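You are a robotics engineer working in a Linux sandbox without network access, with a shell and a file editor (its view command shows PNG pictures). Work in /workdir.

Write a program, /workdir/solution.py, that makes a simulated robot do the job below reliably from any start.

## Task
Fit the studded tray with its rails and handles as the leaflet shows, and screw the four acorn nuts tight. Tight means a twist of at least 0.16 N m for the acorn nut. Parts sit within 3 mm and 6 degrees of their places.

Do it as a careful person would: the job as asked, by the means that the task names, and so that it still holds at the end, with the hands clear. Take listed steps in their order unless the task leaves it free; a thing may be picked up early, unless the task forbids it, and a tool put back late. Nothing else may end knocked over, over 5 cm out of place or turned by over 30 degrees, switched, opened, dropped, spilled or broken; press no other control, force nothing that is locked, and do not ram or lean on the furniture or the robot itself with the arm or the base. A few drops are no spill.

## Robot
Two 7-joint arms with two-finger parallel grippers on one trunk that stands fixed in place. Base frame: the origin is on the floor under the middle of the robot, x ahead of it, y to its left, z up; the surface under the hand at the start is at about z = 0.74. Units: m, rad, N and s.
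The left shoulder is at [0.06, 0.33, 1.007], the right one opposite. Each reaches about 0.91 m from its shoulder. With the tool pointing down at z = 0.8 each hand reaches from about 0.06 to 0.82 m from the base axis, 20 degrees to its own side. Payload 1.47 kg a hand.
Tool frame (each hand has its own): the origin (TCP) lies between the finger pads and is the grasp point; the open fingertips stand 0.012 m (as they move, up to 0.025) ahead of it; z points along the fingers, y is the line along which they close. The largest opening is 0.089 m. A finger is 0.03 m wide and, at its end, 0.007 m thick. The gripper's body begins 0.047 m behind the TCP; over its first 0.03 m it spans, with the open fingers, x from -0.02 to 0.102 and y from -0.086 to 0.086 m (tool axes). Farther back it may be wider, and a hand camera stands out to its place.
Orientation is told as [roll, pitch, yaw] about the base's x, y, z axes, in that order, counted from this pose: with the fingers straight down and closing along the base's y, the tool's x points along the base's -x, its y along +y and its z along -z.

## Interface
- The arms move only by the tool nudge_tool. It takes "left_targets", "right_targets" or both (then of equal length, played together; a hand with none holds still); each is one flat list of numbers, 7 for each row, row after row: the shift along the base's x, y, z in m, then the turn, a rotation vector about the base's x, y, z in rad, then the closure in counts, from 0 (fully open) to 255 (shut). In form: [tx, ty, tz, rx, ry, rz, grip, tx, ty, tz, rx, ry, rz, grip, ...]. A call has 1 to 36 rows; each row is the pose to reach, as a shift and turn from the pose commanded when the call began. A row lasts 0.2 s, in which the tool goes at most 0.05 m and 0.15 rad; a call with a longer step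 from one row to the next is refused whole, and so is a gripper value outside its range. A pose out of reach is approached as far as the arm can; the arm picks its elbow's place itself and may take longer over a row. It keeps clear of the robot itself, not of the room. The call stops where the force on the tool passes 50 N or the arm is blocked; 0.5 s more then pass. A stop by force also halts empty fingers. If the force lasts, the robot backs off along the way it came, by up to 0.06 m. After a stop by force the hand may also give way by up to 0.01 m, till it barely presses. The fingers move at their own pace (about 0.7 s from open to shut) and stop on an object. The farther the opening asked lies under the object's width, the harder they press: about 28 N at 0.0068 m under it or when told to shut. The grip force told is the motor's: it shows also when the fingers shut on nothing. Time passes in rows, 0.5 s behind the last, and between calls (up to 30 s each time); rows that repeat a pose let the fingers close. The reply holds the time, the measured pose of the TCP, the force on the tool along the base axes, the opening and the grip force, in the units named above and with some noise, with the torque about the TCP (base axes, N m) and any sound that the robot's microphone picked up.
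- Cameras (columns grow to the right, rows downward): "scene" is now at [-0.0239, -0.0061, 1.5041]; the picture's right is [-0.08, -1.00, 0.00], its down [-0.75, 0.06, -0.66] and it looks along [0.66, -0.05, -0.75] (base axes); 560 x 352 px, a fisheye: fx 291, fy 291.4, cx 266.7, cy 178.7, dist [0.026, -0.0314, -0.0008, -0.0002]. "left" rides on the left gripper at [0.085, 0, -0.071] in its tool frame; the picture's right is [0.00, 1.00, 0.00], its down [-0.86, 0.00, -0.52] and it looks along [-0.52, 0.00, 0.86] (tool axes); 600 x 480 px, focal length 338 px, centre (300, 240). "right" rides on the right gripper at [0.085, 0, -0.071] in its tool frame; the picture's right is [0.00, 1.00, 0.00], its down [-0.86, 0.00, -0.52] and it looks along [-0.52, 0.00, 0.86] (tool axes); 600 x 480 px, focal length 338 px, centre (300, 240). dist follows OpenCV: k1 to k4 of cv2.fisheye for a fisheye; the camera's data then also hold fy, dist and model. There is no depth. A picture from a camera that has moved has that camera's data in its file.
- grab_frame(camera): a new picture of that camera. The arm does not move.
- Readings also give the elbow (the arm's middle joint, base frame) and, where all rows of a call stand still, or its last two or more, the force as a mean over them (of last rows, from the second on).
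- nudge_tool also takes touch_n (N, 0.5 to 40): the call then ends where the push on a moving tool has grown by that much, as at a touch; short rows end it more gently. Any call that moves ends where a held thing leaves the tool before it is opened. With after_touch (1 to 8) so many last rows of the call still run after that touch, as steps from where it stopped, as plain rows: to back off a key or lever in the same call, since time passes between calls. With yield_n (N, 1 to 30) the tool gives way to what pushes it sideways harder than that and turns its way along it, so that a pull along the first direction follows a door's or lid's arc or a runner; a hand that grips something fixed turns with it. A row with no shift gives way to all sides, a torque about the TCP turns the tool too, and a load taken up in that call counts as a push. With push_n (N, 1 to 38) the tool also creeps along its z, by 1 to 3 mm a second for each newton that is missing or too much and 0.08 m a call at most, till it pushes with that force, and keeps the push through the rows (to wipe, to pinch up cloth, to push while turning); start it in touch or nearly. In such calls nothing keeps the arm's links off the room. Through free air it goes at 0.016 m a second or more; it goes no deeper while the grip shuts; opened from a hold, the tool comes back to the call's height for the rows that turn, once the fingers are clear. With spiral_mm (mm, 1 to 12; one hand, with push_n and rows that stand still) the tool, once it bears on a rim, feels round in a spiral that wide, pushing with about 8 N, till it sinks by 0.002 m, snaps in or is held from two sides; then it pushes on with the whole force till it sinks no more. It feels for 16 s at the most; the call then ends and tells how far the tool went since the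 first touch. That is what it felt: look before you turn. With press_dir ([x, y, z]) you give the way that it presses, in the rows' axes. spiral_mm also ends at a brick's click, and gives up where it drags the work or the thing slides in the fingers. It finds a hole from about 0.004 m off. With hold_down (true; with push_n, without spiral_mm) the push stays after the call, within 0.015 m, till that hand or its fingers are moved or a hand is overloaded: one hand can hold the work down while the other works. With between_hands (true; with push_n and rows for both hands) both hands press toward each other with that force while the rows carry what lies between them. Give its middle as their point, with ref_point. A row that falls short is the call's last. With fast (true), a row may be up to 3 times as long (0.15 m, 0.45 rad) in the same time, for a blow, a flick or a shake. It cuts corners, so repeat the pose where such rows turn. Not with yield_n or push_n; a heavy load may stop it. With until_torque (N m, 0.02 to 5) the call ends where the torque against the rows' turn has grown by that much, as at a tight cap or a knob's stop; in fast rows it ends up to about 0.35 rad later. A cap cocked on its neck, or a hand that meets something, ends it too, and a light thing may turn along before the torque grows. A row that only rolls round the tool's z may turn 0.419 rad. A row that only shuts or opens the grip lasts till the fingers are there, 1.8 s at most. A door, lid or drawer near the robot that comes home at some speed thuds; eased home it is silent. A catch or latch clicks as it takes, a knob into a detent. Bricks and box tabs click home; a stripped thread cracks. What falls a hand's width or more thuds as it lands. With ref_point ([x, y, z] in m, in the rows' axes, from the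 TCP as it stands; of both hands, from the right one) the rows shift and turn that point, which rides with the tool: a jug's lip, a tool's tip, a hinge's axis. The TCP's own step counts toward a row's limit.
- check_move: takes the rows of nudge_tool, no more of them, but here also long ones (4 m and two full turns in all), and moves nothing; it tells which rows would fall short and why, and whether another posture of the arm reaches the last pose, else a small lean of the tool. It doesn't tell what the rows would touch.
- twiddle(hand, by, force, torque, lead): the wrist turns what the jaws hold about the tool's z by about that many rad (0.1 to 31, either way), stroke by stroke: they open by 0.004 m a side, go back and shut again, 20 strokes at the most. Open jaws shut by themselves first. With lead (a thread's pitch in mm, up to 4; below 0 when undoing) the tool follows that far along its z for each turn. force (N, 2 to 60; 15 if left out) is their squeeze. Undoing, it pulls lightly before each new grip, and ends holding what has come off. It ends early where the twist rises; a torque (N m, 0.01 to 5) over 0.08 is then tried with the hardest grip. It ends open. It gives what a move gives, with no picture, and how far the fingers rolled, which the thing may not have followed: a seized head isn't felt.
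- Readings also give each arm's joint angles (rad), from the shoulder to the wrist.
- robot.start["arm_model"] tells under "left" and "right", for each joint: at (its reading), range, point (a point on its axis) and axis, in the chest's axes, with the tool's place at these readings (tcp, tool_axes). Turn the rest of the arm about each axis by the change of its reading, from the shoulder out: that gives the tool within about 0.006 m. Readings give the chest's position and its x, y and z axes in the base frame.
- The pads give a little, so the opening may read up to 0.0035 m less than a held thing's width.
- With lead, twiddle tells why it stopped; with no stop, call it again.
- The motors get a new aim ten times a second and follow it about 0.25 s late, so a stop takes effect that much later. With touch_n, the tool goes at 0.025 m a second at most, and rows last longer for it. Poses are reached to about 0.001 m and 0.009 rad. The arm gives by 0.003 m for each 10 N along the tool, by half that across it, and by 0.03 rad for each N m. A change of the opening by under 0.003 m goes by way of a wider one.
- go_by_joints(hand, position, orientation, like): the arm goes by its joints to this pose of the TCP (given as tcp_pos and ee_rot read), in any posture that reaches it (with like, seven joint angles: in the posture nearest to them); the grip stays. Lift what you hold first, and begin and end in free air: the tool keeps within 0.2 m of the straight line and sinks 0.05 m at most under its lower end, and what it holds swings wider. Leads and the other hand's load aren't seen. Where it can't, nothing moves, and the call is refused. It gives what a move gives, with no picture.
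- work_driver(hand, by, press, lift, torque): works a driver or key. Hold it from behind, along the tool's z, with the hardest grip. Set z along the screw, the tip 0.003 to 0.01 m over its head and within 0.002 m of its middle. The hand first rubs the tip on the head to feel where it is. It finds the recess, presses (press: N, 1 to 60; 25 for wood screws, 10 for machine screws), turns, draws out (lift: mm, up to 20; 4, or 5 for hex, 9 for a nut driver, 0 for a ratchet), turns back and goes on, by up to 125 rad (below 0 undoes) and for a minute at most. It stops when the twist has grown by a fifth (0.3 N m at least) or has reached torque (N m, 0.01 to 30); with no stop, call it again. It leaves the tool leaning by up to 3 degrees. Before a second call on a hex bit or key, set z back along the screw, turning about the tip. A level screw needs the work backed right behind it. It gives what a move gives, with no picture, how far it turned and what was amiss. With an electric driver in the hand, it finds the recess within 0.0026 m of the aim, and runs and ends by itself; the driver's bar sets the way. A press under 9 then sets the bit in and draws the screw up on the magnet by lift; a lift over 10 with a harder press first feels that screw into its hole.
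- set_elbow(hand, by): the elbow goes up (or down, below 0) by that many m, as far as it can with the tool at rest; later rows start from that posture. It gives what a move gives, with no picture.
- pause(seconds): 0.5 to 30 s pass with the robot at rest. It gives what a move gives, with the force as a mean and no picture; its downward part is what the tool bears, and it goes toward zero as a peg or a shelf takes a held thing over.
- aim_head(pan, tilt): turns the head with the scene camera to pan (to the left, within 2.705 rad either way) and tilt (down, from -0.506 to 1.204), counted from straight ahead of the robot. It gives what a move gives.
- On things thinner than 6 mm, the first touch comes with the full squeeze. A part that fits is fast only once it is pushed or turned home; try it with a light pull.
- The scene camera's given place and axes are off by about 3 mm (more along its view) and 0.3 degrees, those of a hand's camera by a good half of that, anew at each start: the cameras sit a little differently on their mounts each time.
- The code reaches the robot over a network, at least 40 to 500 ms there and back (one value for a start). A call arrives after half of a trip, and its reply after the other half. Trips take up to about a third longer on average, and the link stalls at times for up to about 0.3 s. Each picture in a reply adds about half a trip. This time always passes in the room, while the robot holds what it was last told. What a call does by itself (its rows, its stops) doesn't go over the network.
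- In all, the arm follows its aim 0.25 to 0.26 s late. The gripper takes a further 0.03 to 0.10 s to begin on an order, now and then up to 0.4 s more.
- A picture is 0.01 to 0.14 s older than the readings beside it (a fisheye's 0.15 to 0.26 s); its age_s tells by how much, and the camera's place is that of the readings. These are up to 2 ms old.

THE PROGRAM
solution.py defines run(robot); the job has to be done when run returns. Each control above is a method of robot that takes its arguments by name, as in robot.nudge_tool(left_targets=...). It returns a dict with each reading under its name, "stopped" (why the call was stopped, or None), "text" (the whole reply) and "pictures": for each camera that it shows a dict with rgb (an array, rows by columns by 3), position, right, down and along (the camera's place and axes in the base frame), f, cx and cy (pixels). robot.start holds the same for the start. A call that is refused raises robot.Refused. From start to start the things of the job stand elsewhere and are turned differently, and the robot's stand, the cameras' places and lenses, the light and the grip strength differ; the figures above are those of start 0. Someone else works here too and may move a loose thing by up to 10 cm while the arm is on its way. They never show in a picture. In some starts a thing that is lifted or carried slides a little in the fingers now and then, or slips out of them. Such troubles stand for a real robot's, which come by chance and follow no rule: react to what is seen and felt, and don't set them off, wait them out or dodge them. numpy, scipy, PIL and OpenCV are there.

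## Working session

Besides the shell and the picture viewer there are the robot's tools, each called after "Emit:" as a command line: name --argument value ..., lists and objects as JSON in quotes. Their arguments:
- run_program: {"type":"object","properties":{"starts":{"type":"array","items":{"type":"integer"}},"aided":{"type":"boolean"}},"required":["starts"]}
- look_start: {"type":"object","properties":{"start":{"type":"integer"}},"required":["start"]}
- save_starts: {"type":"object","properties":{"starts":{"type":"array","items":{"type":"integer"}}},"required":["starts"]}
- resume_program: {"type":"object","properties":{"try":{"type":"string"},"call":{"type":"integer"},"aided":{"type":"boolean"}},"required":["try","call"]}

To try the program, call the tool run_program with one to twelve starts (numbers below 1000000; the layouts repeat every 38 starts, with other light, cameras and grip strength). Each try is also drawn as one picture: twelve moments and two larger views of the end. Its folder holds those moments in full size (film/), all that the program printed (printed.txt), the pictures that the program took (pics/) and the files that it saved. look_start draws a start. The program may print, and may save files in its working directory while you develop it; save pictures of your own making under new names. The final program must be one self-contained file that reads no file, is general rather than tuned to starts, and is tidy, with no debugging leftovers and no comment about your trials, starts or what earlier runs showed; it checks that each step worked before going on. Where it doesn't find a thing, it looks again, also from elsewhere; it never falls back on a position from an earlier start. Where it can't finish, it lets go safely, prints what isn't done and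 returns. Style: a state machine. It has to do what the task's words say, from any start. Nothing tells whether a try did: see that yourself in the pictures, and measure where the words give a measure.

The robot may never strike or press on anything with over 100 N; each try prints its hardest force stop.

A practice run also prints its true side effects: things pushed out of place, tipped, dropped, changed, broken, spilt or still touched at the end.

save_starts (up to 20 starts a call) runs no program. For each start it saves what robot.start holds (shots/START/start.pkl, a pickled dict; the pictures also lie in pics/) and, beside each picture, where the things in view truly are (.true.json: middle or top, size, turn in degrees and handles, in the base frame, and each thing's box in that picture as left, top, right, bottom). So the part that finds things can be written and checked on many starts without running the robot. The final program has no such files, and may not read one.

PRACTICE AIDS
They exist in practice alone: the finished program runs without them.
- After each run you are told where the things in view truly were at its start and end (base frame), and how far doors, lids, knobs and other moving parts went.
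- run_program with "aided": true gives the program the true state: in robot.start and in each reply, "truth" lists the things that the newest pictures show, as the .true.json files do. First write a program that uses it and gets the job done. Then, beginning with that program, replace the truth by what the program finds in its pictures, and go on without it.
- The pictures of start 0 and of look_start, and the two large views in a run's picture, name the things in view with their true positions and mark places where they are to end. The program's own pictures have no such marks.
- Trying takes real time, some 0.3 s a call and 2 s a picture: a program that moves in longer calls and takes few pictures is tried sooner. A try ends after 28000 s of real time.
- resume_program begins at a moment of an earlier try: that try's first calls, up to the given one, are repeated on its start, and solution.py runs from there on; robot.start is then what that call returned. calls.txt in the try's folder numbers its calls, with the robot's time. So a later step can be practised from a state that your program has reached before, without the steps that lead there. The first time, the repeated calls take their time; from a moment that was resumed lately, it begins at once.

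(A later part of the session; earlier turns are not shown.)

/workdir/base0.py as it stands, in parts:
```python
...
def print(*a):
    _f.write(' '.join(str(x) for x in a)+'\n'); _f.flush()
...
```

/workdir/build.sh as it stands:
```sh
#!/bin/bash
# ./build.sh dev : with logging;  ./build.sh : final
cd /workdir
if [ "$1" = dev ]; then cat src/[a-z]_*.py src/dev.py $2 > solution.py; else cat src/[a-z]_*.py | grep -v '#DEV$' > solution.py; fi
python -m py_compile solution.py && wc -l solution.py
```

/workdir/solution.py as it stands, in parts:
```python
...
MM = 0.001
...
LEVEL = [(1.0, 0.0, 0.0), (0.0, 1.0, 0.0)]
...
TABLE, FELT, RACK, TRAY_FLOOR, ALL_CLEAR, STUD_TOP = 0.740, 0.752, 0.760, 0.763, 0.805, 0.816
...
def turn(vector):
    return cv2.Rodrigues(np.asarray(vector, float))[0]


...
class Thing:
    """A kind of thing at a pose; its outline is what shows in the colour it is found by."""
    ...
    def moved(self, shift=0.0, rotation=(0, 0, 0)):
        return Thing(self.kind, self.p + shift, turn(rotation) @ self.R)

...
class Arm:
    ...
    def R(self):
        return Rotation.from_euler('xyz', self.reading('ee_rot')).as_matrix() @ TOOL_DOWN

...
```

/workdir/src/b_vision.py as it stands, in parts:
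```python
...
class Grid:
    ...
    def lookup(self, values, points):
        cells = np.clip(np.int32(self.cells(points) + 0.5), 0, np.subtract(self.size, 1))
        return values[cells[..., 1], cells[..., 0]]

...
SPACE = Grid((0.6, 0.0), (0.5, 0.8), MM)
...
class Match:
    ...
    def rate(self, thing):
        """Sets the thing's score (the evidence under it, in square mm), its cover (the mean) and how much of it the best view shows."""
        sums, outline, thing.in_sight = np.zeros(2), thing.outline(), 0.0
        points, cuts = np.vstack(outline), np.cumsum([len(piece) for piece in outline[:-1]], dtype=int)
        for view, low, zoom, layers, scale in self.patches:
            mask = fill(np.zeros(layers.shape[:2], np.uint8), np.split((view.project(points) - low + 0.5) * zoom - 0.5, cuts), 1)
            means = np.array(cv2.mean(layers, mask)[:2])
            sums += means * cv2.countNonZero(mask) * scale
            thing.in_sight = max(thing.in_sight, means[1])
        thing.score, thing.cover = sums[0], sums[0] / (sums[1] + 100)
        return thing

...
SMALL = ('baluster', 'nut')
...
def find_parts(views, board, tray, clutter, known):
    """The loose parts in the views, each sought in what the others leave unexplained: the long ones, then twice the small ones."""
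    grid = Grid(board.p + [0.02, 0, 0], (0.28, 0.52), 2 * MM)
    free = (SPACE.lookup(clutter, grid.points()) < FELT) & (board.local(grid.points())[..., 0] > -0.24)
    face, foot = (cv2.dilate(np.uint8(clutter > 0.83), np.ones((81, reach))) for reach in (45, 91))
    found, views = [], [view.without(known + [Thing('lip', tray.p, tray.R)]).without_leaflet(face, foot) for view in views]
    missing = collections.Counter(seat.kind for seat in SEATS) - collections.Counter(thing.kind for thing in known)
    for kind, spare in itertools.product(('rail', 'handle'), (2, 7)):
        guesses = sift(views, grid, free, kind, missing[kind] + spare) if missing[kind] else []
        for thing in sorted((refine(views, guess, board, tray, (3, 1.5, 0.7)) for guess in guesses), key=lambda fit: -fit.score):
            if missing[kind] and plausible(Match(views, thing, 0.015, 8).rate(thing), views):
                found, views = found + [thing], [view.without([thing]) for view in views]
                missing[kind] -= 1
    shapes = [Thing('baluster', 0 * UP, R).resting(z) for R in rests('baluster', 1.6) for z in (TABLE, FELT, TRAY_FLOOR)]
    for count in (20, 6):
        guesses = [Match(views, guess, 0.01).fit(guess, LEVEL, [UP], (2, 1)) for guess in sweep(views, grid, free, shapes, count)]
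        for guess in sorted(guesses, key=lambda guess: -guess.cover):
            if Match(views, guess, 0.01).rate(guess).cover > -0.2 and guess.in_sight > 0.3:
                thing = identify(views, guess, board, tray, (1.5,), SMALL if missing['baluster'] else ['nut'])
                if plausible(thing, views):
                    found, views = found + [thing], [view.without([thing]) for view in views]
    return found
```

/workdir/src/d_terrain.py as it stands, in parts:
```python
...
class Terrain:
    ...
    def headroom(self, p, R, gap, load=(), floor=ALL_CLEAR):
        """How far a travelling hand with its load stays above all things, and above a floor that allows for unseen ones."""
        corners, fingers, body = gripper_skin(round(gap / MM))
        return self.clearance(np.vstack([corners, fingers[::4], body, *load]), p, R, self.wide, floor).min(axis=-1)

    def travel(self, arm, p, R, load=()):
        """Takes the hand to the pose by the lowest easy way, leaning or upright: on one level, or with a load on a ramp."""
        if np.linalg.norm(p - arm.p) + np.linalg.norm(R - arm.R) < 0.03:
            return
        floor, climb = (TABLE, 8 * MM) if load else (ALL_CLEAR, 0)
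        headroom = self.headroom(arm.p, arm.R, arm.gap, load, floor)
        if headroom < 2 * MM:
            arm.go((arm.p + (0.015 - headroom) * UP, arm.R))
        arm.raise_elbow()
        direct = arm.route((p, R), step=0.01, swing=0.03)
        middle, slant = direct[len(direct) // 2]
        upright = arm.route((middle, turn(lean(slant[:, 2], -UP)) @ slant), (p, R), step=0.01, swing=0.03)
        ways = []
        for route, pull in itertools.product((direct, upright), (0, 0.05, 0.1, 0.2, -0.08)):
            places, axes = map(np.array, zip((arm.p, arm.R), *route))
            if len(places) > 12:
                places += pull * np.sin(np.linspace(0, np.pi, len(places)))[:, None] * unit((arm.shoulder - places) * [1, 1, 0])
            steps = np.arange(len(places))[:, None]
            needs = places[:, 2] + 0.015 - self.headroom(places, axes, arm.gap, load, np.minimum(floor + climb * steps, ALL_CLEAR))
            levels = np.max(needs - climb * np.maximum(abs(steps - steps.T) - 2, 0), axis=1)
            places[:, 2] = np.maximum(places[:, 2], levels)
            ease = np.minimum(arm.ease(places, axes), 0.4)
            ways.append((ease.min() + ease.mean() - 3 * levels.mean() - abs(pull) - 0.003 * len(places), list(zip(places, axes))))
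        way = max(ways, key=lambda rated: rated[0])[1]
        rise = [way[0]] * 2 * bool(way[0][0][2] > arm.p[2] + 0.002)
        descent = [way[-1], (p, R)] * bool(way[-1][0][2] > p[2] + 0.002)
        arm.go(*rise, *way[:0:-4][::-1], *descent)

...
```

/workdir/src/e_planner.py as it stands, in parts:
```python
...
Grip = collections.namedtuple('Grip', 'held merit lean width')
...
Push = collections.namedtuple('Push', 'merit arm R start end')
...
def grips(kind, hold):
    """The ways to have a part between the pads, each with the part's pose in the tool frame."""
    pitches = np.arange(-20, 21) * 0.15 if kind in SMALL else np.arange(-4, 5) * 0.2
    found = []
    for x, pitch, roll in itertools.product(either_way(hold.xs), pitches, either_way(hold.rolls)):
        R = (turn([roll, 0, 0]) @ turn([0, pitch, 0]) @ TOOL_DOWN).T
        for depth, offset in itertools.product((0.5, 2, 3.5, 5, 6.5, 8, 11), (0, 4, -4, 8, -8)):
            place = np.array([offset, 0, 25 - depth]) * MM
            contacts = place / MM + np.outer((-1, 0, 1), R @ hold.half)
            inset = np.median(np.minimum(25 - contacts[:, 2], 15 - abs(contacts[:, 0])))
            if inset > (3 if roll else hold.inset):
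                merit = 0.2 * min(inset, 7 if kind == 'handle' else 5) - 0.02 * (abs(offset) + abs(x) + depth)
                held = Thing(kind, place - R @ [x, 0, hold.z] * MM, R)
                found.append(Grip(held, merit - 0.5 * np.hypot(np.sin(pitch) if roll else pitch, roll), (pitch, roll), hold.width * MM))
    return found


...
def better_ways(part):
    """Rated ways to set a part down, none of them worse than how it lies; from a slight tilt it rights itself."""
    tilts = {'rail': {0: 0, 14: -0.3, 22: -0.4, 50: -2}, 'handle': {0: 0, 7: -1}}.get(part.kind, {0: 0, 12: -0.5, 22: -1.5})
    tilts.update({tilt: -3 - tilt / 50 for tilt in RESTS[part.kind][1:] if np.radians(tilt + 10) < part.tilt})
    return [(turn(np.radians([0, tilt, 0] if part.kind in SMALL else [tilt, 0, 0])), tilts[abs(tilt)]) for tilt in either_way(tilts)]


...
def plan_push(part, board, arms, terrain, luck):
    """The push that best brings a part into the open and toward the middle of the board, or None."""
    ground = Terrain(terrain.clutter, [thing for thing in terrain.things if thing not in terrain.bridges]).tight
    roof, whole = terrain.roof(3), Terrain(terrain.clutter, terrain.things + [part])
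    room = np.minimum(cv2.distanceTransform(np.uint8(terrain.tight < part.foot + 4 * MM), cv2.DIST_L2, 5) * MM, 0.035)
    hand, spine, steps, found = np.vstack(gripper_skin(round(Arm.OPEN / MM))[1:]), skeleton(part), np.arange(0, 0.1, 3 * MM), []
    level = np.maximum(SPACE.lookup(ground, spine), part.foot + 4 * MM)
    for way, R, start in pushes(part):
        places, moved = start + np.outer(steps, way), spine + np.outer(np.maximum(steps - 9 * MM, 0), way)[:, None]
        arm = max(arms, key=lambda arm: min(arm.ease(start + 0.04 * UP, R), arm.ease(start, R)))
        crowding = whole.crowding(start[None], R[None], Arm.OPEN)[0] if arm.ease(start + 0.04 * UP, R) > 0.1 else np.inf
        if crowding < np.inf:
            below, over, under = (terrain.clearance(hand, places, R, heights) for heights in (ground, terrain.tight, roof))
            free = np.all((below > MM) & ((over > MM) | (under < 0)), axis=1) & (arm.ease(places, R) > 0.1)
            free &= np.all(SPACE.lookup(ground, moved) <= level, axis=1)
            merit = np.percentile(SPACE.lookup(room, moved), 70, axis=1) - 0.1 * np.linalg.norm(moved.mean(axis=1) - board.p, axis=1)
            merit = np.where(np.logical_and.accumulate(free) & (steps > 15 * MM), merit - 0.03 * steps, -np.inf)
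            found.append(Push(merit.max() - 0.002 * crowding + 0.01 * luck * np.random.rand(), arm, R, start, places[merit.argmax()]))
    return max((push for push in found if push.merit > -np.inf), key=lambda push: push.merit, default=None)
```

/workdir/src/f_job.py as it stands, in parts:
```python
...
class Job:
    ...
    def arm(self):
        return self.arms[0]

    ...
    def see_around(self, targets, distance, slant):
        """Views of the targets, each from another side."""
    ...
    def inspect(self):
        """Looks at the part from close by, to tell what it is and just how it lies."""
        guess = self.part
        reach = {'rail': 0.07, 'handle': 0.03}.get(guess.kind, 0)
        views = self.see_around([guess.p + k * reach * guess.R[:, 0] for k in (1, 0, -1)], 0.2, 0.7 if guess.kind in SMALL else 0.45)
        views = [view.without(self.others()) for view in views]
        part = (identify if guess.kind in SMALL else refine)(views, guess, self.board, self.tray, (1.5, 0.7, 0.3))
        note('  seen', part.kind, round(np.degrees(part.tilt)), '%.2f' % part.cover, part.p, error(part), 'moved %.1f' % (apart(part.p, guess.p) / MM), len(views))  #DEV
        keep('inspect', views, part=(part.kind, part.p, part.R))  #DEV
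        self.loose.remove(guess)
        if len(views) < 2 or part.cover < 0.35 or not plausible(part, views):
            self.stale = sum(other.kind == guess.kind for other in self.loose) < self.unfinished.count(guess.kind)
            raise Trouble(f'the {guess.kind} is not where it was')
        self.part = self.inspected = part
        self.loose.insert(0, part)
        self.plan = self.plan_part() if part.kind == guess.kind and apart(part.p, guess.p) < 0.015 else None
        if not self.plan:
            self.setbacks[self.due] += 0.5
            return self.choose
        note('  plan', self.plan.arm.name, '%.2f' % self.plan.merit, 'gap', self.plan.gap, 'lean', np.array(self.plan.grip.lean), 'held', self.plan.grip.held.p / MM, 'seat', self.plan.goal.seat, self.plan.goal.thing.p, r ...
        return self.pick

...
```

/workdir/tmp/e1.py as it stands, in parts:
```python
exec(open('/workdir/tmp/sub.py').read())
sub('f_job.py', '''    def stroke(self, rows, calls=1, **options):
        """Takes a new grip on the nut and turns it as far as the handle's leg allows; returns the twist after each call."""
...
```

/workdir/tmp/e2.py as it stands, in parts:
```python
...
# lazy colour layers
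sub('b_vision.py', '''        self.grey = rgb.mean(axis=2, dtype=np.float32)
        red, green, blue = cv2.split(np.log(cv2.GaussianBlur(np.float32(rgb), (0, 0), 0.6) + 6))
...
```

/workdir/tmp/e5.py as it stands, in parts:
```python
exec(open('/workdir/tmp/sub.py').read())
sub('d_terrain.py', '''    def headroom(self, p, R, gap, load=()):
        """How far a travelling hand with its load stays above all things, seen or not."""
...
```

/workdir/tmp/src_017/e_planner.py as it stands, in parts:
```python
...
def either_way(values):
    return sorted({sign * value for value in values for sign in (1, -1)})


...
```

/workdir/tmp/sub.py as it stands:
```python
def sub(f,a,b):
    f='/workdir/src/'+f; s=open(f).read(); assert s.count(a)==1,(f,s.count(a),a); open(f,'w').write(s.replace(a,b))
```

```bash
cd /workdir && export OMP_NUM_THREADS=1 && python - <<'EOF'
exec(open('/workdir/tmp/sub.py').read())
sub('b_vision.py', '''"""Sets the thing's score (the evidence under it, in square mm), its cover (the mean) and how much of it the best view shows."""''',
 '''"""Sets the thing's score (the evidence under it, in square mm), its cover (the mean) and its share in best sight."""''')
sub('b_vision.py', '''"""The loose parts in the views, each sought in what the others leave unexplained: the long ones, then twice the small ones."""''',
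 '''"""The loose parts in the views, each sought in what the others leave unexplained, the long ones first."""''')
sub('d_terrain.py', '''            needs = places[:, 2] + 0.015 - self.headroom(places, axes, arm.gap, load, np.minimum(floor + climb * steps, ALL_CLEAR))
''', '''            floors = np.minimum(floor + climb * steps, ALL_CLEAR)
            needs = places[:, 2] + 0.015 - self.headroom(places, axes, arm.gap, load, floors)
''')
sub('e_planner.py', '''                held = Thing(kind, place - R @ [x, 0, hold.z] * MM, R)
                found.append(Grip(held, merit - 0.5 * np.hypot(np.sin(pitch) if roll else pitch, roll), (pitch, roll), hold.width * MM))
''', '''                merit -= 0.5 * np.hypot(np.sin(pitch) if roll else pitch, roll)
                found.append(Grip(Thing(kind, place - R @ [x, 0, hold.z] * MM, R), merit, (pitch, roll), hold.width * MM))
''')
sub('e_planner.py', '''            merit = np.percentile(SPACE.lookup(room, moved), 70, axis=1) - 0.1 * np.linalg.norm(moved.mean(axis=1) - board.p, axis=1)
            merit = np.where(np.logical_and.accumulate(free) & (steps > 15 * MM), merit - 0.03 * steps, -np.inf)
            found.append(Push(merit.max() - 0.002 * crowding + 0.01 * luck * np.random.rand(), arm, R, start, places[merit.argmax()]))
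''', '''            merit = np.percentile(SPACE.lookup(room, moved), 70, axis=1) - 0.002 * crowding + 0.01 * luck * np.random.rand()
            merit -= 0.1 * np.linalg.norm(moved.mean(axis=1) - board.p, axis=1) + 0.03 * steps
            merit[~np.logical_and.accumulate(free) | (steps < 16 * MM)] = -np.inf
            found.append(Push(merit.max(), arm, R, start, places[merit.argmax()]))
''')
sub('f_job.py', '''        reach = {'rail': 0.07, 'handle': 0.03}.get(guess.kind, 0)
        views = self.see_around([guess.p + k * reach * guess.R[:, 0] for k in (1, 0, -1)], 0.2, 0.7 if guess.kind in SMALL else 0.45)
''', '''        reach, slant = {'rail': (0.07, 0.45), 'handle': (0.03, 0.45)}.get(guess.kind, (0, 0.7))
        views = self.see_around([guess.p + k * reach * guess.R[:, 0] for k in (1, 0, -1)], 0.2, slant)
''')
EOF
./build.sh && awk 'length>130 {print FILENAME": "FNR": "length}' solution.py; python - <<'EOF'
import ast,builtins,collections,re
s=open('/workdir/solution.py').read(); t=ast.parse(s)
words=collections.Counter(re.findall(r'[A-Za-z_][A-Za-z_0-9]*',s))
defs=[n.name for n in ast.walk(t) if isinstance(n,(ast.FunctionDef,ast.ClassDef))]
loads=collections.Counter([n.id for n in ast.walk(t) if isinstance(n,ast.Name) and isinstance(n.ctx,ast.Load)]+[n.attr for n in ast.walk(t) if isinstance(n,ast.Attribute) and isinstance(n.ctx,ast.Load)])
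print('unused defs',[d for d in defs if not loads[d] and not d.startswith('__')])
top=[n.id for st in t.body if isinstance(st,ast.Assign) for x in st.targets for n in ast.walk(x) if isinstance(n,ast.Name)]
print('unused globals',[d for d in top if not loads[d]])
print('unused attrs',{n.attr for n in ast.walk(t) if isinstance(n,ast.Attribute) and isinstance(n.ctx,ast.Store) and not loads[n.attr]})
g={}; exec(s,g)
for f in ast.walk(t):
    if isinstance(f,ast.FunctionDef):
        st={n.id for n in ast.walk(f) if isinstance(n,ast.Name) and isinstance(n.ctx,ast.Store)}|{a.arg for n in ast.walk(f) if isinstance(n,ast.arguments) for a in n.args+[x for x in (n.vararg,n.kwarg) if x]}
        ld={n.id for n in ast.walk(f) if isinstance(n,ast.Name) and isinstance(n.ctx,ast.Load)}
        inner={n.name for n in ast.walk(f) if isinstance(n,ast.FunctionDef)}
        if st-ld-{'_','self'}: print(f.name,'unused',st-ld-{'_','self'})
        und=ld-st-set(g)-set(dir(builtins))-inner
        if und: print(f.name,'outer/undefined',und)
print(re.findall(r'\n{4,}',s), s.count('\n\n\n    def'))
EOF
timeout 300 python tmp/p1.py 0 2>&1 | head -5; cp -r src tmp/src_030
```

```text
1663 solution.py
solution.py: 1016: 133
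unused defs []
unused globals []
unused attrs set()
lathe outer/undefined {'x'}
posed outer/undefined {'sightings', 'arms', 'spread', 'tray'}
misses outer/undefined {'sightings', 'posed'}
call outer/undefined {'refusal'}
route outer/undefined {'swing', 'step'}
merit outer/undefined {'board', 'rim', 'corner', 'terrain', 'tray'}
run outer/undefined {'trouble'}
dislike outer/undefined {'slant', 'sides'}
[] 0
[ 0.4839 -0.0175  0.763 ] [0.0285 0.9996 0.    ] {0, 1, 2, 3, 4, 5, 6, 7, 8, 10, 11}
-131   53 t134 [-0.06 -0.13] r:tilt34 [ 29. -16.] 2s l:tilt57 [-5.  8.] 2s r:tilt57 [26. -6.] 2s ...
 -90  -62 t134 [ 0.06 -0.09] r:tilt46 [ -4. -18.] 2s r:tilt46 [13. 24.] 2s r:tilt20 [-9. -0.] 2s ...
-118   23 t  0 [-0.03 -0.12] r:tilt57 [35. -8.] 2s GRIP
-121  -50 t 90 [ 0.05 -0.12] r:tilt57 [40. 12.] 2s GRIP
```

```bash
cd /workdir && python - <<'EOF'
exec(open('/workdir/tmp/sub.py').read())
sub('e_planner.py', '''    return [(turn(np.radians([0, tilt, 0] if part.kind in SMALL else [tilt, 0, 0])), tilts[abs(tilt)]) for tilt in either_way(tilts)]
''', '''    axis = np.array(LEVEL[1] if part.kind in SMALL else LEVEL[0])
    return [(turn(np.radians(tilt) * axis), tilts[abs(tilt)]) for tilt in either_way(tilts)]
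''')
EOF
./build.sh && awk 'length>130' solution.py; rm -rf tmp/src_030; cp -r src tmp/src_030; md5sum solution.py
```

```text
1664 solution.py
eff9c85307f131091ba9d356c5debe1f  solution.py
```

Emit:
run_program --starts '[380,381,383,386,388,389,393,395,399,400]'

```text
start 380: the program ran to its end; ended at 1675 s after 961 calls; force stops 0; side effects: none; picture: runs/030_start380/film.png
truly, at the start (base frame, m): studded tray middle [0.585, -0.02, 0.784], turned -90.0 degrees; brass baluster middle [0.415, 0.029, 0.754], turned 59.0 degrees; brass baluster middle [0.74, 0.19, 0.766], turned 104.0 degrees; brass baluster middle [0.759, 0.154, 0.766], turned -145.0 degrees; brass baluster middle [0.42, 0.28, 0.754], turned 98.0 degrees; side rail middle [0.733, -0.02, 0.764], turned -90.0 degrees; arched handle middle [0.493, 0.29, 0.772], turned 68.0 degrees; side rail middle [0.777, -0.02, 0.764], turned -90.0 degrees; arched handle middle [0.585, -0.21, 0.777], turned 0.0 degrees; acorn nut middle [0.448, -0.138, 0.767], turned 87.0 degrees; acorn nut middle [0.752, -0.213, 0.767], turned -120.0 degrees; acorn nut middle [0.484, -0.291, 0.767], turned -94.0 degrees; acorn nut middle [0.598, -0.277, 0.767], turned -61.0 degrees; green work board middle [0.615, -0.02, 0.75], turned -90.0 degrees
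truly, at the end (base frame, m): studded tray middle [0.585, -0.019, 0.784], turned -92.0 degrees; brass baluster middle [0.517, 0.103, 0.777], turned 49.0 degrees; brass baluster middle [0.661, 0.099, 0.777], turned -24.0 degrees; side rail middle [0.657, -0.021, 0.795], turned -92.0 degrees; arched handle middle [0.589, 0.101, 0.824], turned 178.0 degrees; side rail middle [0.514, -0.017, 0.795], turned -92.0 degrees; arched handle middle [0.581, -0.139, 0.824], turned -2.0 degrees; acorn nut middle [0.661, 0.098, 0.822], turned 4.0 degrees; acorn nut middle [0.517, 0.103, 0.822], turned -128.0 degrees; acorn nut middle [0.653, -0.142, 0.822], turned -115.0 degrees; acorn nut middle [0.509, -0.137, 0.822], turned 38.0 degrees; brown carton left bottom flap middle [0.488, -0.69, 0.748], turned to 0.0 degrees (shut 90.0, open 0.0); brown carton left wall middle [0.565, -0.69, 0.748], turned to 2.0 degrees (shut 90.0, open 0.0); wing nut middle [0.453, 0.725, 0.753], turned -90.0 degrees; brown carton front bottom flap middle [0.484, -0.72, 0.742], turned to 0.0 degrees (shut 90.0, open 0.0); tumbler middle [0.675, -0.544, 0.769], turned -90.0 degrees
truly, parts that move: brown carton left bottom flap turns from 90 (shut) to 0 (open) degrees: 0 at the start, 0 to 0 on the way, 0 at the end; brown carton left wall turns from 90 (shut) to 0 (open) degrees: 2 at the start, 2 to 2 on the way, 2 at the end; brown carton front bottom flap turns from 90 (shut) to 0 (open) degrees: 0 at the start, 0 to 0 on the way, 0 at the end
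tighten: the nut withstands 0.33 N m
tighten: the nut withstands 0.29 N m
tighten: the nut withstands 0.27 N m
tighten: the nut withstands 0.23 N m
The tray is done.

start 381: the program ran to its end; ended at 2000 s after 1027 calls; force stops 0; side effects: none; picture: runs/030_start381/film.png
truly, at the start (base frame, m): studded tray middle [0.509, 0.102, 0.784], turned 89.0 degrees; brass baluster middle [0.362, 0.261, 0.749], turned -91.0 degrees; brass baluster middle [0.539, 0.264, 0.766], turned -96.0 degrees; brass baluster middle [0.365, 0.333, 0.754], turned 152.0 degrees; brass baluster middle [0.58, 0.279, 0.766], turned -134.0 degrees; side rail middle [0.683, 0.08, 0.764], turned -90.0 degrees; arched handle middle [0.47, 0.435, 0.771], turned 49.0 degrees; side rail middle [0.727, 0.08, 0.764], turned -90.0 degrees; arched handle middle [0.673, -0.131, 0.777], turned 179.0 degrees; acorn nut middle [0.659, -0.254, 0.752], turned -148.0 degrees; acorn nut middle [0.566, -0.254, 0.752], turned -172.0 degrees; acorn nut middle [0.516, -0.26, 0.755], turned 169.0 degrees; acorn nut middle [0.569, -0.076, 0.767], turned 28.0 degrees; green work board middle [0.565, 0.08, 0.75], turned -90.0 degrees
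truly, at the end (base frame, m): studded tray middle [0.505, 0.104, 0.784], turned 86.0 degrees; brass baluster middle [0.569, -0.02, 0.777], turned -43.0 degrees; brass baluster middle [0.585, 0.219, 0.777], turned -146.0 degrees; brass baluster middle [0.425, -0.01, 0.777], turned 14.0 degrees; brass baluster middle [0.441, 0.229, 0.777], turned -10.0 degrees; side rail middle [0.576, 0.099, 0.795], turned -94.0 degrees; arched handle middle [0.496, -0.015, 0.824], turned -4.0 degrees; side rail middle [0.434, 0.109, 0.795], turned -94.0 degrees; arched handle middle [0.513, 0.225, 0.824], turned 176.0 degrees; acorn nut middle [0.569, -0.02, 0.822], turned 85.0 degrees; acorn nut middle [0.425, -0.01, 0.822], turned -136.0 degrees; acorn nut middle [0.585, 0.219, 0.822], turned -142.0 degrees; acorn nut middle [0.442, 0.229, 0.822], turned 116.0 degrees; brown carton left bottom flap middle [0.438, -0.59, 0.748], turned to 0.0 degrees (shut 90.0, open 0.0); brown carton left wall middle [0.515, -0.59, 0.748], turned to 2.0 degrees (shut 90.0, open 0.0); brown carton front bottom flap middle [0.434, -0.62, 0.742], turned to 0.0 degrees (shut 90.0, open 0.0)
truly, parts that move: brown carton left bottom flap turns from 90 (shut) to 0 (open) degrees: 0 at the start, 0 to 0 on the way, 0 at the end; brown carton left wall turns from 90 (shut) to 0 (open) degrees: 2 at the start, 2 to 2 on the way, 2 at the end; brown carton front bottom flap turns from 90 (shut) to 0 (open) degrees: 0 at the start, 0 to 0 on the way, 0 at the end
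tighten: the nut withstands 0.27 N m
tighten: the nut withstands 0.32 N m
tighten: the nut withstands 0.35 N m
tighten: the nut withstands 0.40 N m
The tray is done.

start 383: the program ran to its end; ended at 2238 s after 1063 calls; force stops 0; side effects: none; picture: runs/030_start383/film.png
truly, at the start (base frame, m): studded tray middle [0.517, 0.105, 0.784], turned -87.0 degrees; brass baluster middle [0.412, 0.333, 0.754], turned -114.0 degrees; brass baluster middle [0.646, 0.137, 0.766], turned 81.0 degrees; brass baluster middle [0.464, 0.356, 0.766], turned 58.0 degrees; brass baluster middle [0.555, 0.393, 0.754], turned 101.0 degrees; side rail middle [0.733, 0.08, 0.764], turned -90.0 degrees; arched handle middle [0.585, 0.27, 0.777], turned 0.0 degrees; side rail middle [0.777, 0.08, 0.764], turned -90.0 degrees; arched handle middle [0.622, -0.115, 0.777], turned 6.0 degrees; acorn nut middle [0.64, -0.071, 0.767], turned 93.0 degrees; acorn nut middle [0.407, -0.1, 0.752], turned 113.0 degrees; acorn nut middle [0.651, -0.216, 0.767], turned -54.0 degrees; acorn nut middle [0.745, -0.19, 0.767], turned -115.0 degrees; green work board middle [0.615, 0.08, 0.75], turned -90.0 degrees
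truly, at the end (base frame, m): studded tray middle [0.515, 0.105, 0.784], turned -93.0 degrees; brass baluster middle [0.449, 0.228, 0.777], turned 176.0 degrees; brass baluster middle [0.581, -0.019, 0.777], turned 11.0 degrees; brass baluster middle [0.437, -0.013, 0.777], turned 42.0 degrees; brass baluster middle [0.592, 0.222, 0.777], turned -125.0 degrees; side rail middle [0.587, 0.102, 0.795], turned 87.0 degrees; arched handle middle [0.52, 0.224, 0.824], turned -3.0 degrees; side rail middle [0.443, 0.107, 0.795], turned -93.0 degrees; arched handle middle [0.509, -0.015, 0.824], turned 177.0 degrees; acorn nut middle [0.437, -0.012, 0.822], turned 152.0 degrees; acorn nut middle [0.449, 0.228, 0.822], turned 40.0 degrees; acorn nut middle [0.593, 0.221, 0.822], turned -32.0 degrees; acorn nut middle [0.581, -0.019, 0.822], turned -120.0 degrees; brown carton left bottom flap middle [0.488, -0.59, 0.748], turned to 0.0 degrees (shut 90.0, open 0.0); brown carton front bottom flap middle [0.484, -0.62, 0.742], turned to 0.0 degrees (shut 90.0, open 0.0); brown carton left wall middle [0.565, -0.59, 0.748], turned to 2.0 degrees (shut 90.0, open 0.0)
truly, parts that move: brown carton left bottom flap turns from 90 (shut) to 0 (open) degrees: 0 at the start, 0 to 0 on the way, 0 at the end; brown carton left wall turns from 90 (shut) to 0 (open) degrees: 2 at the start, 2 to 2 on the way, 2 at the end; brown carton front bottom flap turns from 90 (shut) to 0 (open) degrees: 0 at the start, 0 to 0 on the way, 0 at the end; brown carton left top flap turns from 90 (shut) to 0 (open) degrees: 0 at the start, 0 to 0 on the way, 0 at the end
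tighten: the nut withstands 0.40 N m
tighten: the nut withstands 0.39 N m
tighten: the nut withstands 0.34 N m
pick: the nut has moved
inspect: the nut is not where it was
tighten: the nut withstands 0.34 N m
The tray is done.

start 386: the program ran to its end; ended at 2185 s after 1208 calls; force stops 0; side effects: none; picture: runs/030_start386/film.png
truly, at the start (base frame, m): studded tray middle [0.554, 0.041, 0.784], turned -15.0 degrees; brass baluster middle [0.544, 0.329, 0.766], turned 70.0 degrees; brass baluster middle [0.418, 0.32, 0.754], turned 146.0 degrees; brass baluster middle [0.543, 0.285, 0.766], turned -1.0 degrees; brass baluster middle [0.578, 0.195, 0.766], turned 116.0 degrees; side rail middle [0.737, 0.047, 0.764], turned -90.0 degrees; arched handle middle [0.589, 0.237, 0.777], turned 0.0 degrees; side rail middle [0.781, 0.047, 0.764], turned -90.0 degrees; arched handle middle [0.586, -0.192, 0.776], turned -80.0 degrees; acorn nut middle [0.516, -0.252, 0.767], turned 82.0 degrees; acorn nut middle [0.741, -0.292, 0.752], turned -78.0 degrees; acorn nut middle [0.443, -0.217, 0.767], turned 24.0 degrees; acorn nut middle [0.714, -0.142, 0.767], turned -157.0 degrees; green work board middle [0.619, 0.047, 0.75], turned -90.0 degrees; tumbler middle [0.675, -0.332, 0.769], turned -90.0 degrees
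truly, at the end (base frame, m): studded tray middle [0.577, 0.026, 0.784], turned -11.0 degrees; brass baluster middle [0.446, -0.022, 0.777], turned 67.0 degrees; brass baluster middle [0.474, 0.12, 0.777], turned -157.0 degrees; brass baluster middle [0.682, -0.068, 0.777], turned 151.0 degrees; side rail middle [0.59, 0.097, 0.795], turned 169.0 degrees; arched handle middle [0.459, 0.05, 0.824], turned -101.0 degrees; side rail middle [0.564, -0.044, 0.795], turned 169.0 degrees; arched handle middle [0.695, 0.004, 0.824], turned -101.0 degrees; acorn nut middle [0.446, -0.022, 0.822], turned 45.0 degrees; acorn nut middle [0.681, -0.067, 0.822], turned 97.0 degrees; acorn nut middle [0.473, 0.12, 0.822], turned 131.0 degrees; brown carton left bottom flap middle [0.488, -0.64, 0.748], turned to 0.0 degrees (shut 90.0, open 0.0); brown carton front bottom flap middle [0.484, -0.67, 0.742], turned to 0.0 degrees (shut 90.0, open 0.0); brown carton left wall middle [0.565, -0.64, 0.748], turned to 2.0 degrees (shut 90.0, open 0.0); tumbler middle [0.675, -0.494, 0.769], turned -90.0 degrees; brown carton left top flap middle [0.643, -0.64, 0.748], turned to 0.0 degrees (shut 90.0, open 0.0)
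truly, parts that move: brown carton left bottom flap turns from 90 (shut) to 0 (open) degrees: 0 at the start, 0 to 0 on the way, 0 at the end; brown carton front bottom flap turns from 90 (shut) to 0 (open) degrees: 0 at the start, 0 to 0 on the way, 0 at the end; brown carton left wall turns from 90 (shut) to 0 (open) degrees: 2 at the start, 2 to 2 on the way, 2 at the end; brown carton left top flap turns from 90 (shut) to 0 (open) degrees: 0 at the start, 0 to 0 on the way, 0 at the end
carry: the right arm was stopped: stopped in row 2 (right hand): the held thing left the tool; the commanded pose is now the measured one
carry: the left arm was stopped: stopped in row 7 (left hand): the held thing left the tool; the commanded pose is now the measured one
carry: the right arm was stopped: stopped in row 1 (right hand): the held thing left the tool; the commanded pose is now the measured one
tighten: the nut withstands 0.31 N m
tighten: the nut withstands 0.31 N m
tighten: the nut withstands 0.26 N m
tighten: the nut withstands 0.30 N m
The tray is done.

start 388: the program ran to its end; ended at 1983 s after 1045 calls; force stops 0; side effects: none; picture: runs/030_start388/film.png
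truly, at the start (base frame, m): studded tray middle [0.449, 0.085, 0.784], turned -6.0 degrees; brass baluster middle [0.691, 0.302, 0.766], turned 141.0 degrees; brass baluster middle [0.362, 0.287, 0.766], turned -23.0 degrees; brass baluster middle [0.345, 0.379, 0.766], turned -115.0 degrees; brass baluster middle [0.482, 0.449, 0.754], turned -9.0 degrees; side rail middle [0.633, 0.13, 0.764], turned -90.0 degrees; arched handle middle [0.498, 0.294, 0.777], turned -126.0 degrees; side rail middle [0.677, 0.13, 0.764], turned -90.0 degrees; arched handle middle [0.66, -0.182, 0.748], turned -168.0 degrees; acorn nut middle [0.643, -0.11, 0.767], turned -16.0 degrees; acorn nut middle [0.448, -0.072, 0.767], turned -81.0 degrees; acorn nut middle [0.516, -0.096, 0.767], turned 14.0 degrees; acorn nut middle [0.692, -0.061, 0.767], turned 47.0 degrees; green work board middle [0.515, 0.13, 0.75], turned -90.0 degrees; tumbler middle [0.575, -0.232, 0.769], turned -90.0 degrees; tumbler middle [0.575, -0.313, 0.769], turned -90.0 degrees
truly, at the end (base frame, m): studded tray middle [0.465, 0.086, 0.784], turned -9.0 degrees; brass baluster middle [0.573, -0.004, 0.777], turned 110.0 degrees; brass baluster middle [0.358, 0.175, 0.777], turned -54.0 degrees; brass baluster middle [0.336, 0.033, 0.777], turned -124.0 degrees; brass baluster middle [0.595, 0.137, 0.777], turned 72.0 degrees; side rail middle [0.454, 0.014, 0.795], turned -9.0 degrees; arched handle middle [0.346, 0.104, 0.824], turned 81.0 degrees; side rail middle [0.477, 0.156, 0.795], turned -9.0 degrees; arched handle middle [0.584, 0.067, 0.824], turned -99.0 degrees; acorn nut middle [0.595, 0.138, 0.822], turned -95.0 degrees; acorn nut middle [0.336, 0.034, 0.822], turned -163.0 degrees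; acorn nut middle [0.573, -0.004, 0.822], turned -176.0 degrees; acorn nut middle [0.358, 0.176, 0.822], turned -152.0 degrees; brown carton left wall middle [0.465, -0.54, 0.748], turned to 2.0 degrees (shut 90.0, open 0.0); brown carton left bottom flap middle [0.388, -0.54, 0.748], turned to 0.0 degrees (shut 90.0, open 0.0); brown carton left top flap middle [0.542, -0.54, 0.748], turned to 0.0 degrees (shut 90.0, open 0.0)
truly, parts that move: brown carton left wall turns from 90 (shut) to 0 (open) degrees: 2 at the start, 2 to 2 on the way, 2 at the end; brown carton left bottom flap turns from 90 (shut) to 0 (open) degrees: 0 at the start, 0 to 0 on the way, 0 at the end; brown carton left top flap turns from 90 (shut) to 0 (open) degrees: 0 at the start, 0 to 0 on the way, 0 at the end; brown carton front bottom flap turns from 90 (shut) to 0 (open) degrees: 0 at the start, 0 to 0 on the way, 0 at the end; brown carton front top flap turns from 90 (shut) to 0 (open) degrees: 0 at the start, 0 to 0 on the way, 0 at the end
tighten: the nut withstands 0.24 N m
tighten: the nut withstands 0.29 N m
tighten: the stroke went wrong: stopped in row 5 (right hand): the held thing left the tool; the commanded pose is now the measured one
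tighten: the nut withstands 0.30 N m
tighten: the nut withstands 0.25 N m
The tray is done.

start 389: the program ran to its end; ended at 1794 s after 993 calls; force stops 0; side effects: none; picture: runs/030_start389/film.png
truly, at the start (base frame, m): studded tray middle [0.585, 0.13, 0.784], turned -90.0 degrees; brass baluster middle [0.716, 0.295, 0.766], turned 137.0 degrees; brass baluster middle [0.48, 0.339, 0.766], turned -26.0 degrees; brass baluster middle [0.497, 0.464, 0.754], turned 134.0 degrees; brass baluster middle [0.413, 0.288, 0.749], turned -91.0 degrees; side rail middle [0.733, 0.13, 0.764], turned -90.0 degrees; arched handle middle [0.585, 0.32, 0.777], turned 0.0 degrees; side rail middle [0.777, 0.13, 0.764], turned -90.0 degrees; arched handle middle [0.8, -0.12, 0.772], turned -2.0 degrees; acorn nut middle [0.457, -0.148, 0.767], turned 163.0 degrees; acorn nut middle [0.517, -0.2, 0.755], turned 155.0 degrees; acorn nut middle [0.438, -0.099, 0.767], turned 174.0 degrees; acorn nut middle [0.684, -0.07, 0.767], turned -25.0 degrees; green work board middle [0.615, 0.13, 0.75], turned -90.0 degrees
truly, at the end (base frame, m): studded tray middle [0.58, 0.13, 0.784], turned -94.0 degrees; brass baluster middle [0.517, 0.254, 0.777], turned -180.0 degrees; brass baluster middle [0.66, 0.245, 0.777], turned 39.0 degrees; side rail middle [0.508, 0.134, 0.795], turned -94.0 degrees; arched handle middle [0.588, 0.249, 0.824], turned -4.0 degrees; side rail middle [0.652, 0.125, 0.795], turned -94.0 degrees; arched handle middle [0.573, 0.01, 0.824], turned -4.0 degrees; acorn nut middle [0.516, 0.254, 0.822], turned -58.0 degrees; acorn nut middle [0.644, 0.005, 0.822], turned 50.0 degrees; acorn nut middle [0.66, 0.245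, 0.822], turned 148.0 degrees; acorn nut middle [0.501, 0.014, 0.822], turned -10.0 degrees; brown carton left bottom flap middle [0.488, -0.54, 0.748], turned to 0.0 degrees (shut 90.0, open 0.0); brown carton front bottom flap middle [0.484, -0.57, 0.742], turned to 0.0 degrees (shut 90.0, open 0.0); brown carton left wall middle [0.565, -0.54, 0.748], turned to 2.0 degrees (shut 90.0, open 0.0); brown carton back bottom flap middle [0.484, -0.71, 0.751], turned to 0.0 degrees (shut 90.0, open 0.0); brown carton left top flap middle [0.643, -0.54, 0.748], turned to 0.0 degrees (shut 90.0, open 0.0)
truly, parts that move: brown carton left bottom flap turns from 90 (shut) to 0 (open) degrees: 0 at the start, 0 to 0 on the way, 0 at the end; brown carton front bottom flap turns from 90 (shut) to 0 (open) degrees: 0 at the start, 0 to 0 on the way, 0 at the end; brown carton left wall turns from 90 (shut) to 0 (open) degrees: 2 at the start, 2 to 2 on the way, 2 at the end; brown carton back bottom flap turns from 90 (shut) to 0 (open) degrees: 0 at the start, 0 to 0 on the way, 0 at the end; brown carton left top flap turns from 90 (shut) to 0 (open) degrees: 0 at the start, 0 to 0 on the way, 0 at the end
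pick: the baluster has moved
inspect: the baluster is not where it was
tighten: the nut withstands 0.30 N m
tighten: the nut withstands 0.28 N m
tighten: the nut withstands 0.28 N m
tighten: the nut withstands 0.27 N m
The tray is done.

start 393: the program ran to its end; ended at 1939 s after 999 calls; force stops 0; side effects: none; picture: runs/030_start393/film.png
truly, at the start (base frame, m): studded tray middle [0.485, 0.073, 0.784], turned -89.0 degrees; brass baluster middle [0.356, 0.432, 0.754], turned 52.0 degrees; brass baluster middle [0.377, 0.296, 0.766], turned -146.0 degrees; brass baluster middle [0.364, 0.366, 0.766], turned -45.0 degrees; brass baluster middle [0.458, 0.411, 0.754], turned 102.0 degrees; side rail middle [0.633, 0.074, 0.764], turned -89.0 degrees; arched handle middle [0.506, 0.262, 0.777], turned -4.0 degrees; side rail middle [0.677, 0.075, 0.764], turned -89.0 degrees; arched handle middle [0.351, -0.076, 0.777], turned -95.0 degrees; acorn nut middle [0.566, -0.224, 0.767], turned -180.0 degrees; acorn nut middle [0.651, -0.126, 0.767], turned 136.0 degrees; acorn nut middle [0.453, -0.265, 0.755], turned -71.0 degrees; acorn nut middle [0.419, -0.202, 0.767], turned -153.0 degrees; green work board middle [0.515, 0.073, 0.75], turned -89.0 degrees; tumbler middle [0.575, -0.282, 0.769], turned -90.0 degrees; tumbler middle [0.656, -0.282, 0.769], turned -90.0 degrees
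truly, at the end (base frame, m): studded tray middle [0.483, 0.072, 0.784], turned -94.0 degrees; brass baluster middle [0.564, 0.186, 0.777], turned -118.0 degrees; brass baluster middle [0.42, 0.198, 0.777], turned 135.0 degrees; side rail middle [0.411, 0.078, 0.795], turned -94.0 degrees; arched handle middle [0.474, -0.048, 0.824], turned -4.0 degrees; side rail middle [0.555, 0.066, 0.795], turned 86.0 degrees; arched handle middle [0.492, 0.191, 0.824], turned -4.0 degrees; acorn nut middle [0.402, -0.042, 0.822], turned 89.0 degrees; acorn nut middle [0.564, 0.186, 0.822], turned -151.0 degrees; acorn nut middle [0.546, -0.053, 0.822], turned 155.0 degrees; acorn nut middle [0.42, 0.197, 0.822], turned 74.0 degrees; brown carton left wall middle [0.465, -0.59, 0.748], turned to 2.0 degrees (shut 90.0, open 0.0); brown carton left bottom flap middle [0.388, -0.59, 0.748], turned to 0.0 degrees (shut 90.0, open 0.0); brown carton left top flap middle [0.543, -0.59, 0.748], turned to 0.0 degrees (shut 90.0, open 0.0); brown carton front bottom flap middle [0.384, -0.62, 0.742], turned to 0.0 degrees (shut 90.0, open 0.0); tumbler middle [0.575, -0.444, 0.769], turned -90.0 degrees
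truly, parts that move: brown carton left wall turns from 90 (shut) to 0 (open) degrees: 2 at the start, 2 to 2 on the way, 2 at the end; brown carton left bottom flap turns from 90 (shut) to 0 (open) degrees: 0 at the start, 0 to 0 on the way, 0 at the end; brown carton left top flap turns from 90 (shut) to 0 (open) degrees: 0 at the start, 0 to 0 on the way, 0 at the end; brown carton front bottom flap turns from 90 (shut) to 0 (open) degrees: 0 at the start, 0 to 0 on the way, 0 at the end
pick: the nut has moved
tighten: the nut withstands 0.25 N m
tighten: the nut withstands 0.34 N m
tighten: the nut withstands 0.31 N m
inspect: the nut is not where it was
tighten: the nut withstands 0.35 N m
The tray is done.

start 395: the program ran to its end; ended at 2633 s after 1475 calls; force stops 0; side effects: none; picture: runs/030_start395/film.png
truly, at the start (base frame, m): studded tray middle [0.395, 0.004, 0.784], turned 9.0 degrees; brass baluster middle [0.402, 0.311, 0.766], turned 39.0 degrees; brass baluster middle [0.571, 0.274, 0.766], turned 21.0 degrees; brass baluster middle [0.598, 0.2, 0.766], turned -159.0 degrees; brass baluster middle [0.644, 0.246, 0.766], turned -44.0 degrees; side rail middle [0.583, 0.03, 0.764], turned -90.0 degrees; arched handle middle [0.406, 0.227, 0.777], turned 0.0 degrees; side rail middle [0.627, 0.03, 0.764], turned -90.0 degrees; arched handle middle [0.406, -0.155, 0.777], turned 180.0 degrees; acorn nut middle [0.593, -0.169, 0.767], turned 158.0 degrees; acorn nut middle [0.352, -0.204, 0.767], turned 114.0 degrees; acorn nut middle [0.468, -0.291, 0.755], turned 79.0 degrees; acorn nut middle [0.423, -0.283, 0.755], turned 63.0 degrees; green work board middle [0.465, 0.03, 0.75], turned -90.0 degrees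; tumbler middle [0.525, -0.332, 0.769], turned -90.0 degrees; tumbler middle [0.606, -0.332, 0.769], turned -90.0 degrees
truly, at the end (base frame, m): studded tray middle [0.412, -0.005, 0.784], turned -6.0 degrees; brass baluster middle [0.285, -0.064, 0.777], turned 64.0 degrees; brass baluster middle [0.539, 0.052, 0.777], turned -88.0 degrees; brass baluster middle [0.3, 0.08, 0.777], turned -167.0 degrees; brass baluster middle [0.524, -0.09, 0.777], turned 167.0 degrees; side rail middle [0.404, -0.077, 0.795], turned 173.0 degrees; arched handle middle [0.532, -0.018, 0.824], turned 83.0 degrees; side rail middle [0.42, 0.066, 0.795], turned -6.0 degrees; arched handle middle [0.293, 0.007, 0.824], turned 84.0 degrees; acorn nut middle [0.523, -0.09, 0.822], turned -34.0 degrees; acorn nut middle [0.285, -0.064, 0.822], turned 27.0 degrees; acorn nut middle [0.3, 0.08, 0.822], turned -113.0 degrees; acorn nut middle [0.539, 0.053, 0.822], turned 53.0 degrees; tumbler middle [0.525, -0.494, 0.769], turned -90.0 degrees; shipping label middle [0.643, -0.62, 0.815], turned -90.0 degrees; brown carton left top flap middle [0.493, -0.64, 0.748], turned to 0.0 degrees (shut 90.0, open 0.0)
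truly, parts that move: brown carton left top flap turns from 90 (shut) to 0 (open) degrees: 0 at the start, 0 to 0 on the way, 0 at the end; brown carton left wall turns from 90 (shut) to 0 (open) degrees: 2 at the start, 2 to 2 on the way, 2 at the end
tighten: the stroke went wrong: stopped in row 1 (right hand): the held thing left the tool; the commanded pose is now the measured one
tighten: the stroke went wrong: stopped in row 1 (right hand): the held thing left the tool; the commanded pose is now the measured one
tighten: the stroke went wrong: stopped in row 1 (right hand): the held thing left the tool; the commanded pose is now the measured one
tighten: the nut withstands 0.23 N m
tighten: the nut withstands 0.24 N m
carry: the right arm was stopped: stopped in row 2 (right hand): the held thing left the tool; the commanded pose is now the measured one
tighten: the nut withstands 0.21 N m
tighten: the nut withstands 0.20 N m
The tray is done.

start 399: the program ran to its end; ended at 2378 s after 1234 calls; force stops 0; side effects: none; picture: runs/030_start399/film.png
truly, at the start (base frame, m): studded tray middle [0.635, 0.08, 0.784], turned -90.0 degrees; brass baluster middle [0.519, 0.003, 0.766], turned -88.0 degrees; brass baluster middle [0.567, 0.349, 0.766], turned 33.0 degrees; brass baluster middle [0.723, 0.327, 0.766], turned 37.0 degrees; brass baluster middle [0.472, 0.238, 0.754], turned -134.0 degrees; side rail middle [0.783, 0.08, 0.764], turned -90.0 degrees; arched handle middle [0.701, 0.261, 0.777], turned -164.0 degrees; side rail middle [0.827, 0.08, 0.764], turned -90.0 degrees; arched handle middle [0.635, -0.11, 0.777], turned 0.0 degrees; acorn nut middle [0.514, -0.212, 0.767], turned 87.0 degrees; acorn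 nut middle [0.822, -0.158, 0.767], turned 117.0 degrees; acorn nut middle [0.619, -0.25, 0.755], turned 176.0 degrees; acorn nut middle [0.693, -0.155, 0.767], turned -48.0 degrees; tumbler middle [0.725, -0.282, 0.769], turned -90.0 degrees; green work board middle [0.665, 0.08, 0.75], turned -90.0 degrees
truly, at the end (base frame, m): studded tray middle [0.626, 0.081, 0.784], turned -94.0 degrees; brass baluster middle [0.691, -0.044, 0.777], turned -152.0 degrees; brass baluster middle [0.561, 0.205, 0.777], turned -176.0 degrees; brass baluster middle [0.706, 0.197, 0.777], turned -101.0 degrees; brass baluster middle [0.547, -0.034, 0.777], turned 156.0 degrees; side rail middle [0.698, 0.077, 0.795], turned -94.0 degrees; arched handle middle [0.634, 0.2, 0.824], turned 176.0 degrees; side rail middle [0.554, 0.085, 0.795], turned -94.0 degrees; arched handle middle [0.619, -0.04, 0.824], turned -4.0 degrees; acorn nut middle [0.562, 0.205, 0.822], turned -110.0 degrees; acorn nut middle [0.69, -0.044, 0.822], turned 94.0 degrees; acorn nut middle [0.706, 0.196, 0.822], turned 125.0 degrees; acorn nut middle [0.546, -0.034, 0.822], turned 65.0 degrees; brown carton left bottom flap middle [0.538, -0.59, 0.748], turned to 0.0 degrees (shut 90.0, open 0.0); brown carton front bottom flap middle [0.534, -0.62, 0.742], turned to 0.0 degrees (shut 90.0, open 0.0); brown carton left wall middle [0.615, -0.59, 0.748], turned to 2.0 degrees (shut 90.0, open 0.0)
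truly, parts that move: brown carton left bottom flap turns from 90 (shut) to 0 (open) degrees: 0 at the start, 0 to 0 on the way, 0 at the end; brown carton front bottom flap turns from 90 (shut) to 0 (open) degrees: 0 at the start, 0 to 0 on the way, 0 at the end; brown carton left wall turns from 90 (shut) to 0 (open) degrees: 2 at the start, 2 to 2 on the way, 2 at the end; brown carton back bottom flap turns from 90 (shut) to 0 (open) degrees: 0 at the start, 0 to 0 on the way, 0 at the end; brown carton left top flap turns from 90 (shut) to 0 (open) degrees: 0 at the start, 0 to 0 on the way, 0 at the end
carry: the left arm was stopped: stopped in row 9 (left hand): the held thing left the tool; the commanded pose is now the measured one
pick: the rail has moved
carry: the left arm was stopped: stopped in row 11 (left hand): the held thing left the tool; the commanded pose is now the measured one
pick: the rail has moved
tighten: the nut withstands 0.22 N m
screw: the nut does not run down its stud
tighten: the nut withstands 0.21 N m
tighten: the nut withstands 0.24 N m
tighten: the nut withstands 0.25 N m
The tray is done.

start 400: the program ran to its end; ended at 1709 s after 978 calls; force stops 0; side effects: none; picture: runs/030_start400/film.png
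truly, at the start (base frame, m): studded tray middle [0.637, 0.024, 0.784], turned -89.0 degrees; brass baluster middle [0.484, 0.285, 0.766], turned -169.0 degrees; brass baluster middle [0.503, 0.25, 0.766], turned 78.0 degrees; brass baluster middle [0.475, 0.178, 0.754], turned -6.0 degrees; brass baluster middle [0.679, 0.194, 0.766], turned -89.0 degrees; side rail middle [0.785, 0.027, 0.764], turned -89.0 degrees; arched handle middle [0.561, 0.384, 0.765], turned -153.0 degrees; side rail middle [0.829, 0.028, 0.764], turned -89.0 degrees; arched handle middle [0.641, -0.166, 0.777], turned 1.0 degrees; acorn nut middle [0.656, -0.227, 0.767], turned 120.0 degrees; acorn nut middle [0.596, -0.294, 0.755], turned 142.0 degrees; acorn nut middle [0.519, -0.147, 0.767], turned 159.0 degrees; acorn nut middle [0.471, -0.103, 0.755], turned 25.0 degrees; green work board middle [0.667, 0.025, 0.75], turned -89.0 degrees
truly, at the end (base frame, m): studded tray middle [0.627, 0.025, 0.784], turned -94.0 degrees; brass baluster middle [0.547, -0.09, 0.777], turned 126.0 degrees; brass baluster middle [0.563, 0.149, 0.777], turned 74.0 degrees; brass baluster middle [0.691, -0.1, 0.777], turned -56.0 degrees; brass baluster middle [0.706, 0.14, 0.777], turned 125.0 degrees; side rail middle [0.555, 0.029, 0.795], turned -94.0 degrees; arched handle middle [0.635, 0.144, 0.824], turned 176.0 degrees; side rail middle [0.698, 0.021, 0.795], turned -94.0 degrees; arched handle middle [0.619, -0.095, 0.824], turned -4.0 degrees; acorn nut middle [0.691, -0.099, 0.822], turned 127.0 degrees; acorn nut middle [0.706, 0.141, 0.822], turned -64.0 degrees; acorn nut middle [0.563, 0.15, 0.822], turned -77.0 degrees; acorn nut middle [0.547, -0.09, 0.822], turned 19.0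 degrees; brown carton left bottom flap middle [0.538, -0.64, 0.748], turned to 0.0 degrees (shut 90.0, open 0.0); brown carton front bottom flap middle [0.534, -0.67, 0.742], turned to 0.0 degrees (shut 90.0, open 0.0); brown carton left wall middle [0.615, -0.64, 0.748], turned to 2.0 degrees (shut 90.0, open 0.0)
truly, parts that move: brown carton left bottom flap turns from 90 (shut) to 0 (open) degrees: 0 at the start, 0 to 0 on the way, 0 at the end; brown carton front bottom flap turns from 90 (shut) to 0 (open) degrees: 0 at the start, 0 to 0 on the way, 0 at the end; brown carton left wall turns from 90 (shut) to 0 (open) degrees: 2 at the start, 2 to 2 on the way, 2 at the end; brown carton left top flap turns from 90 (shut) to 0 (open) degrees: 0 at the start, 0 to 0 on the way, 0 at the end
tighten: the nut withstands 0.26 N m
tighten: the nut withstands 0.27 N m
tighten: the nut withstands 0.31 N m
tighten: the nut withstands 0.26 N m
The tray is done.
```

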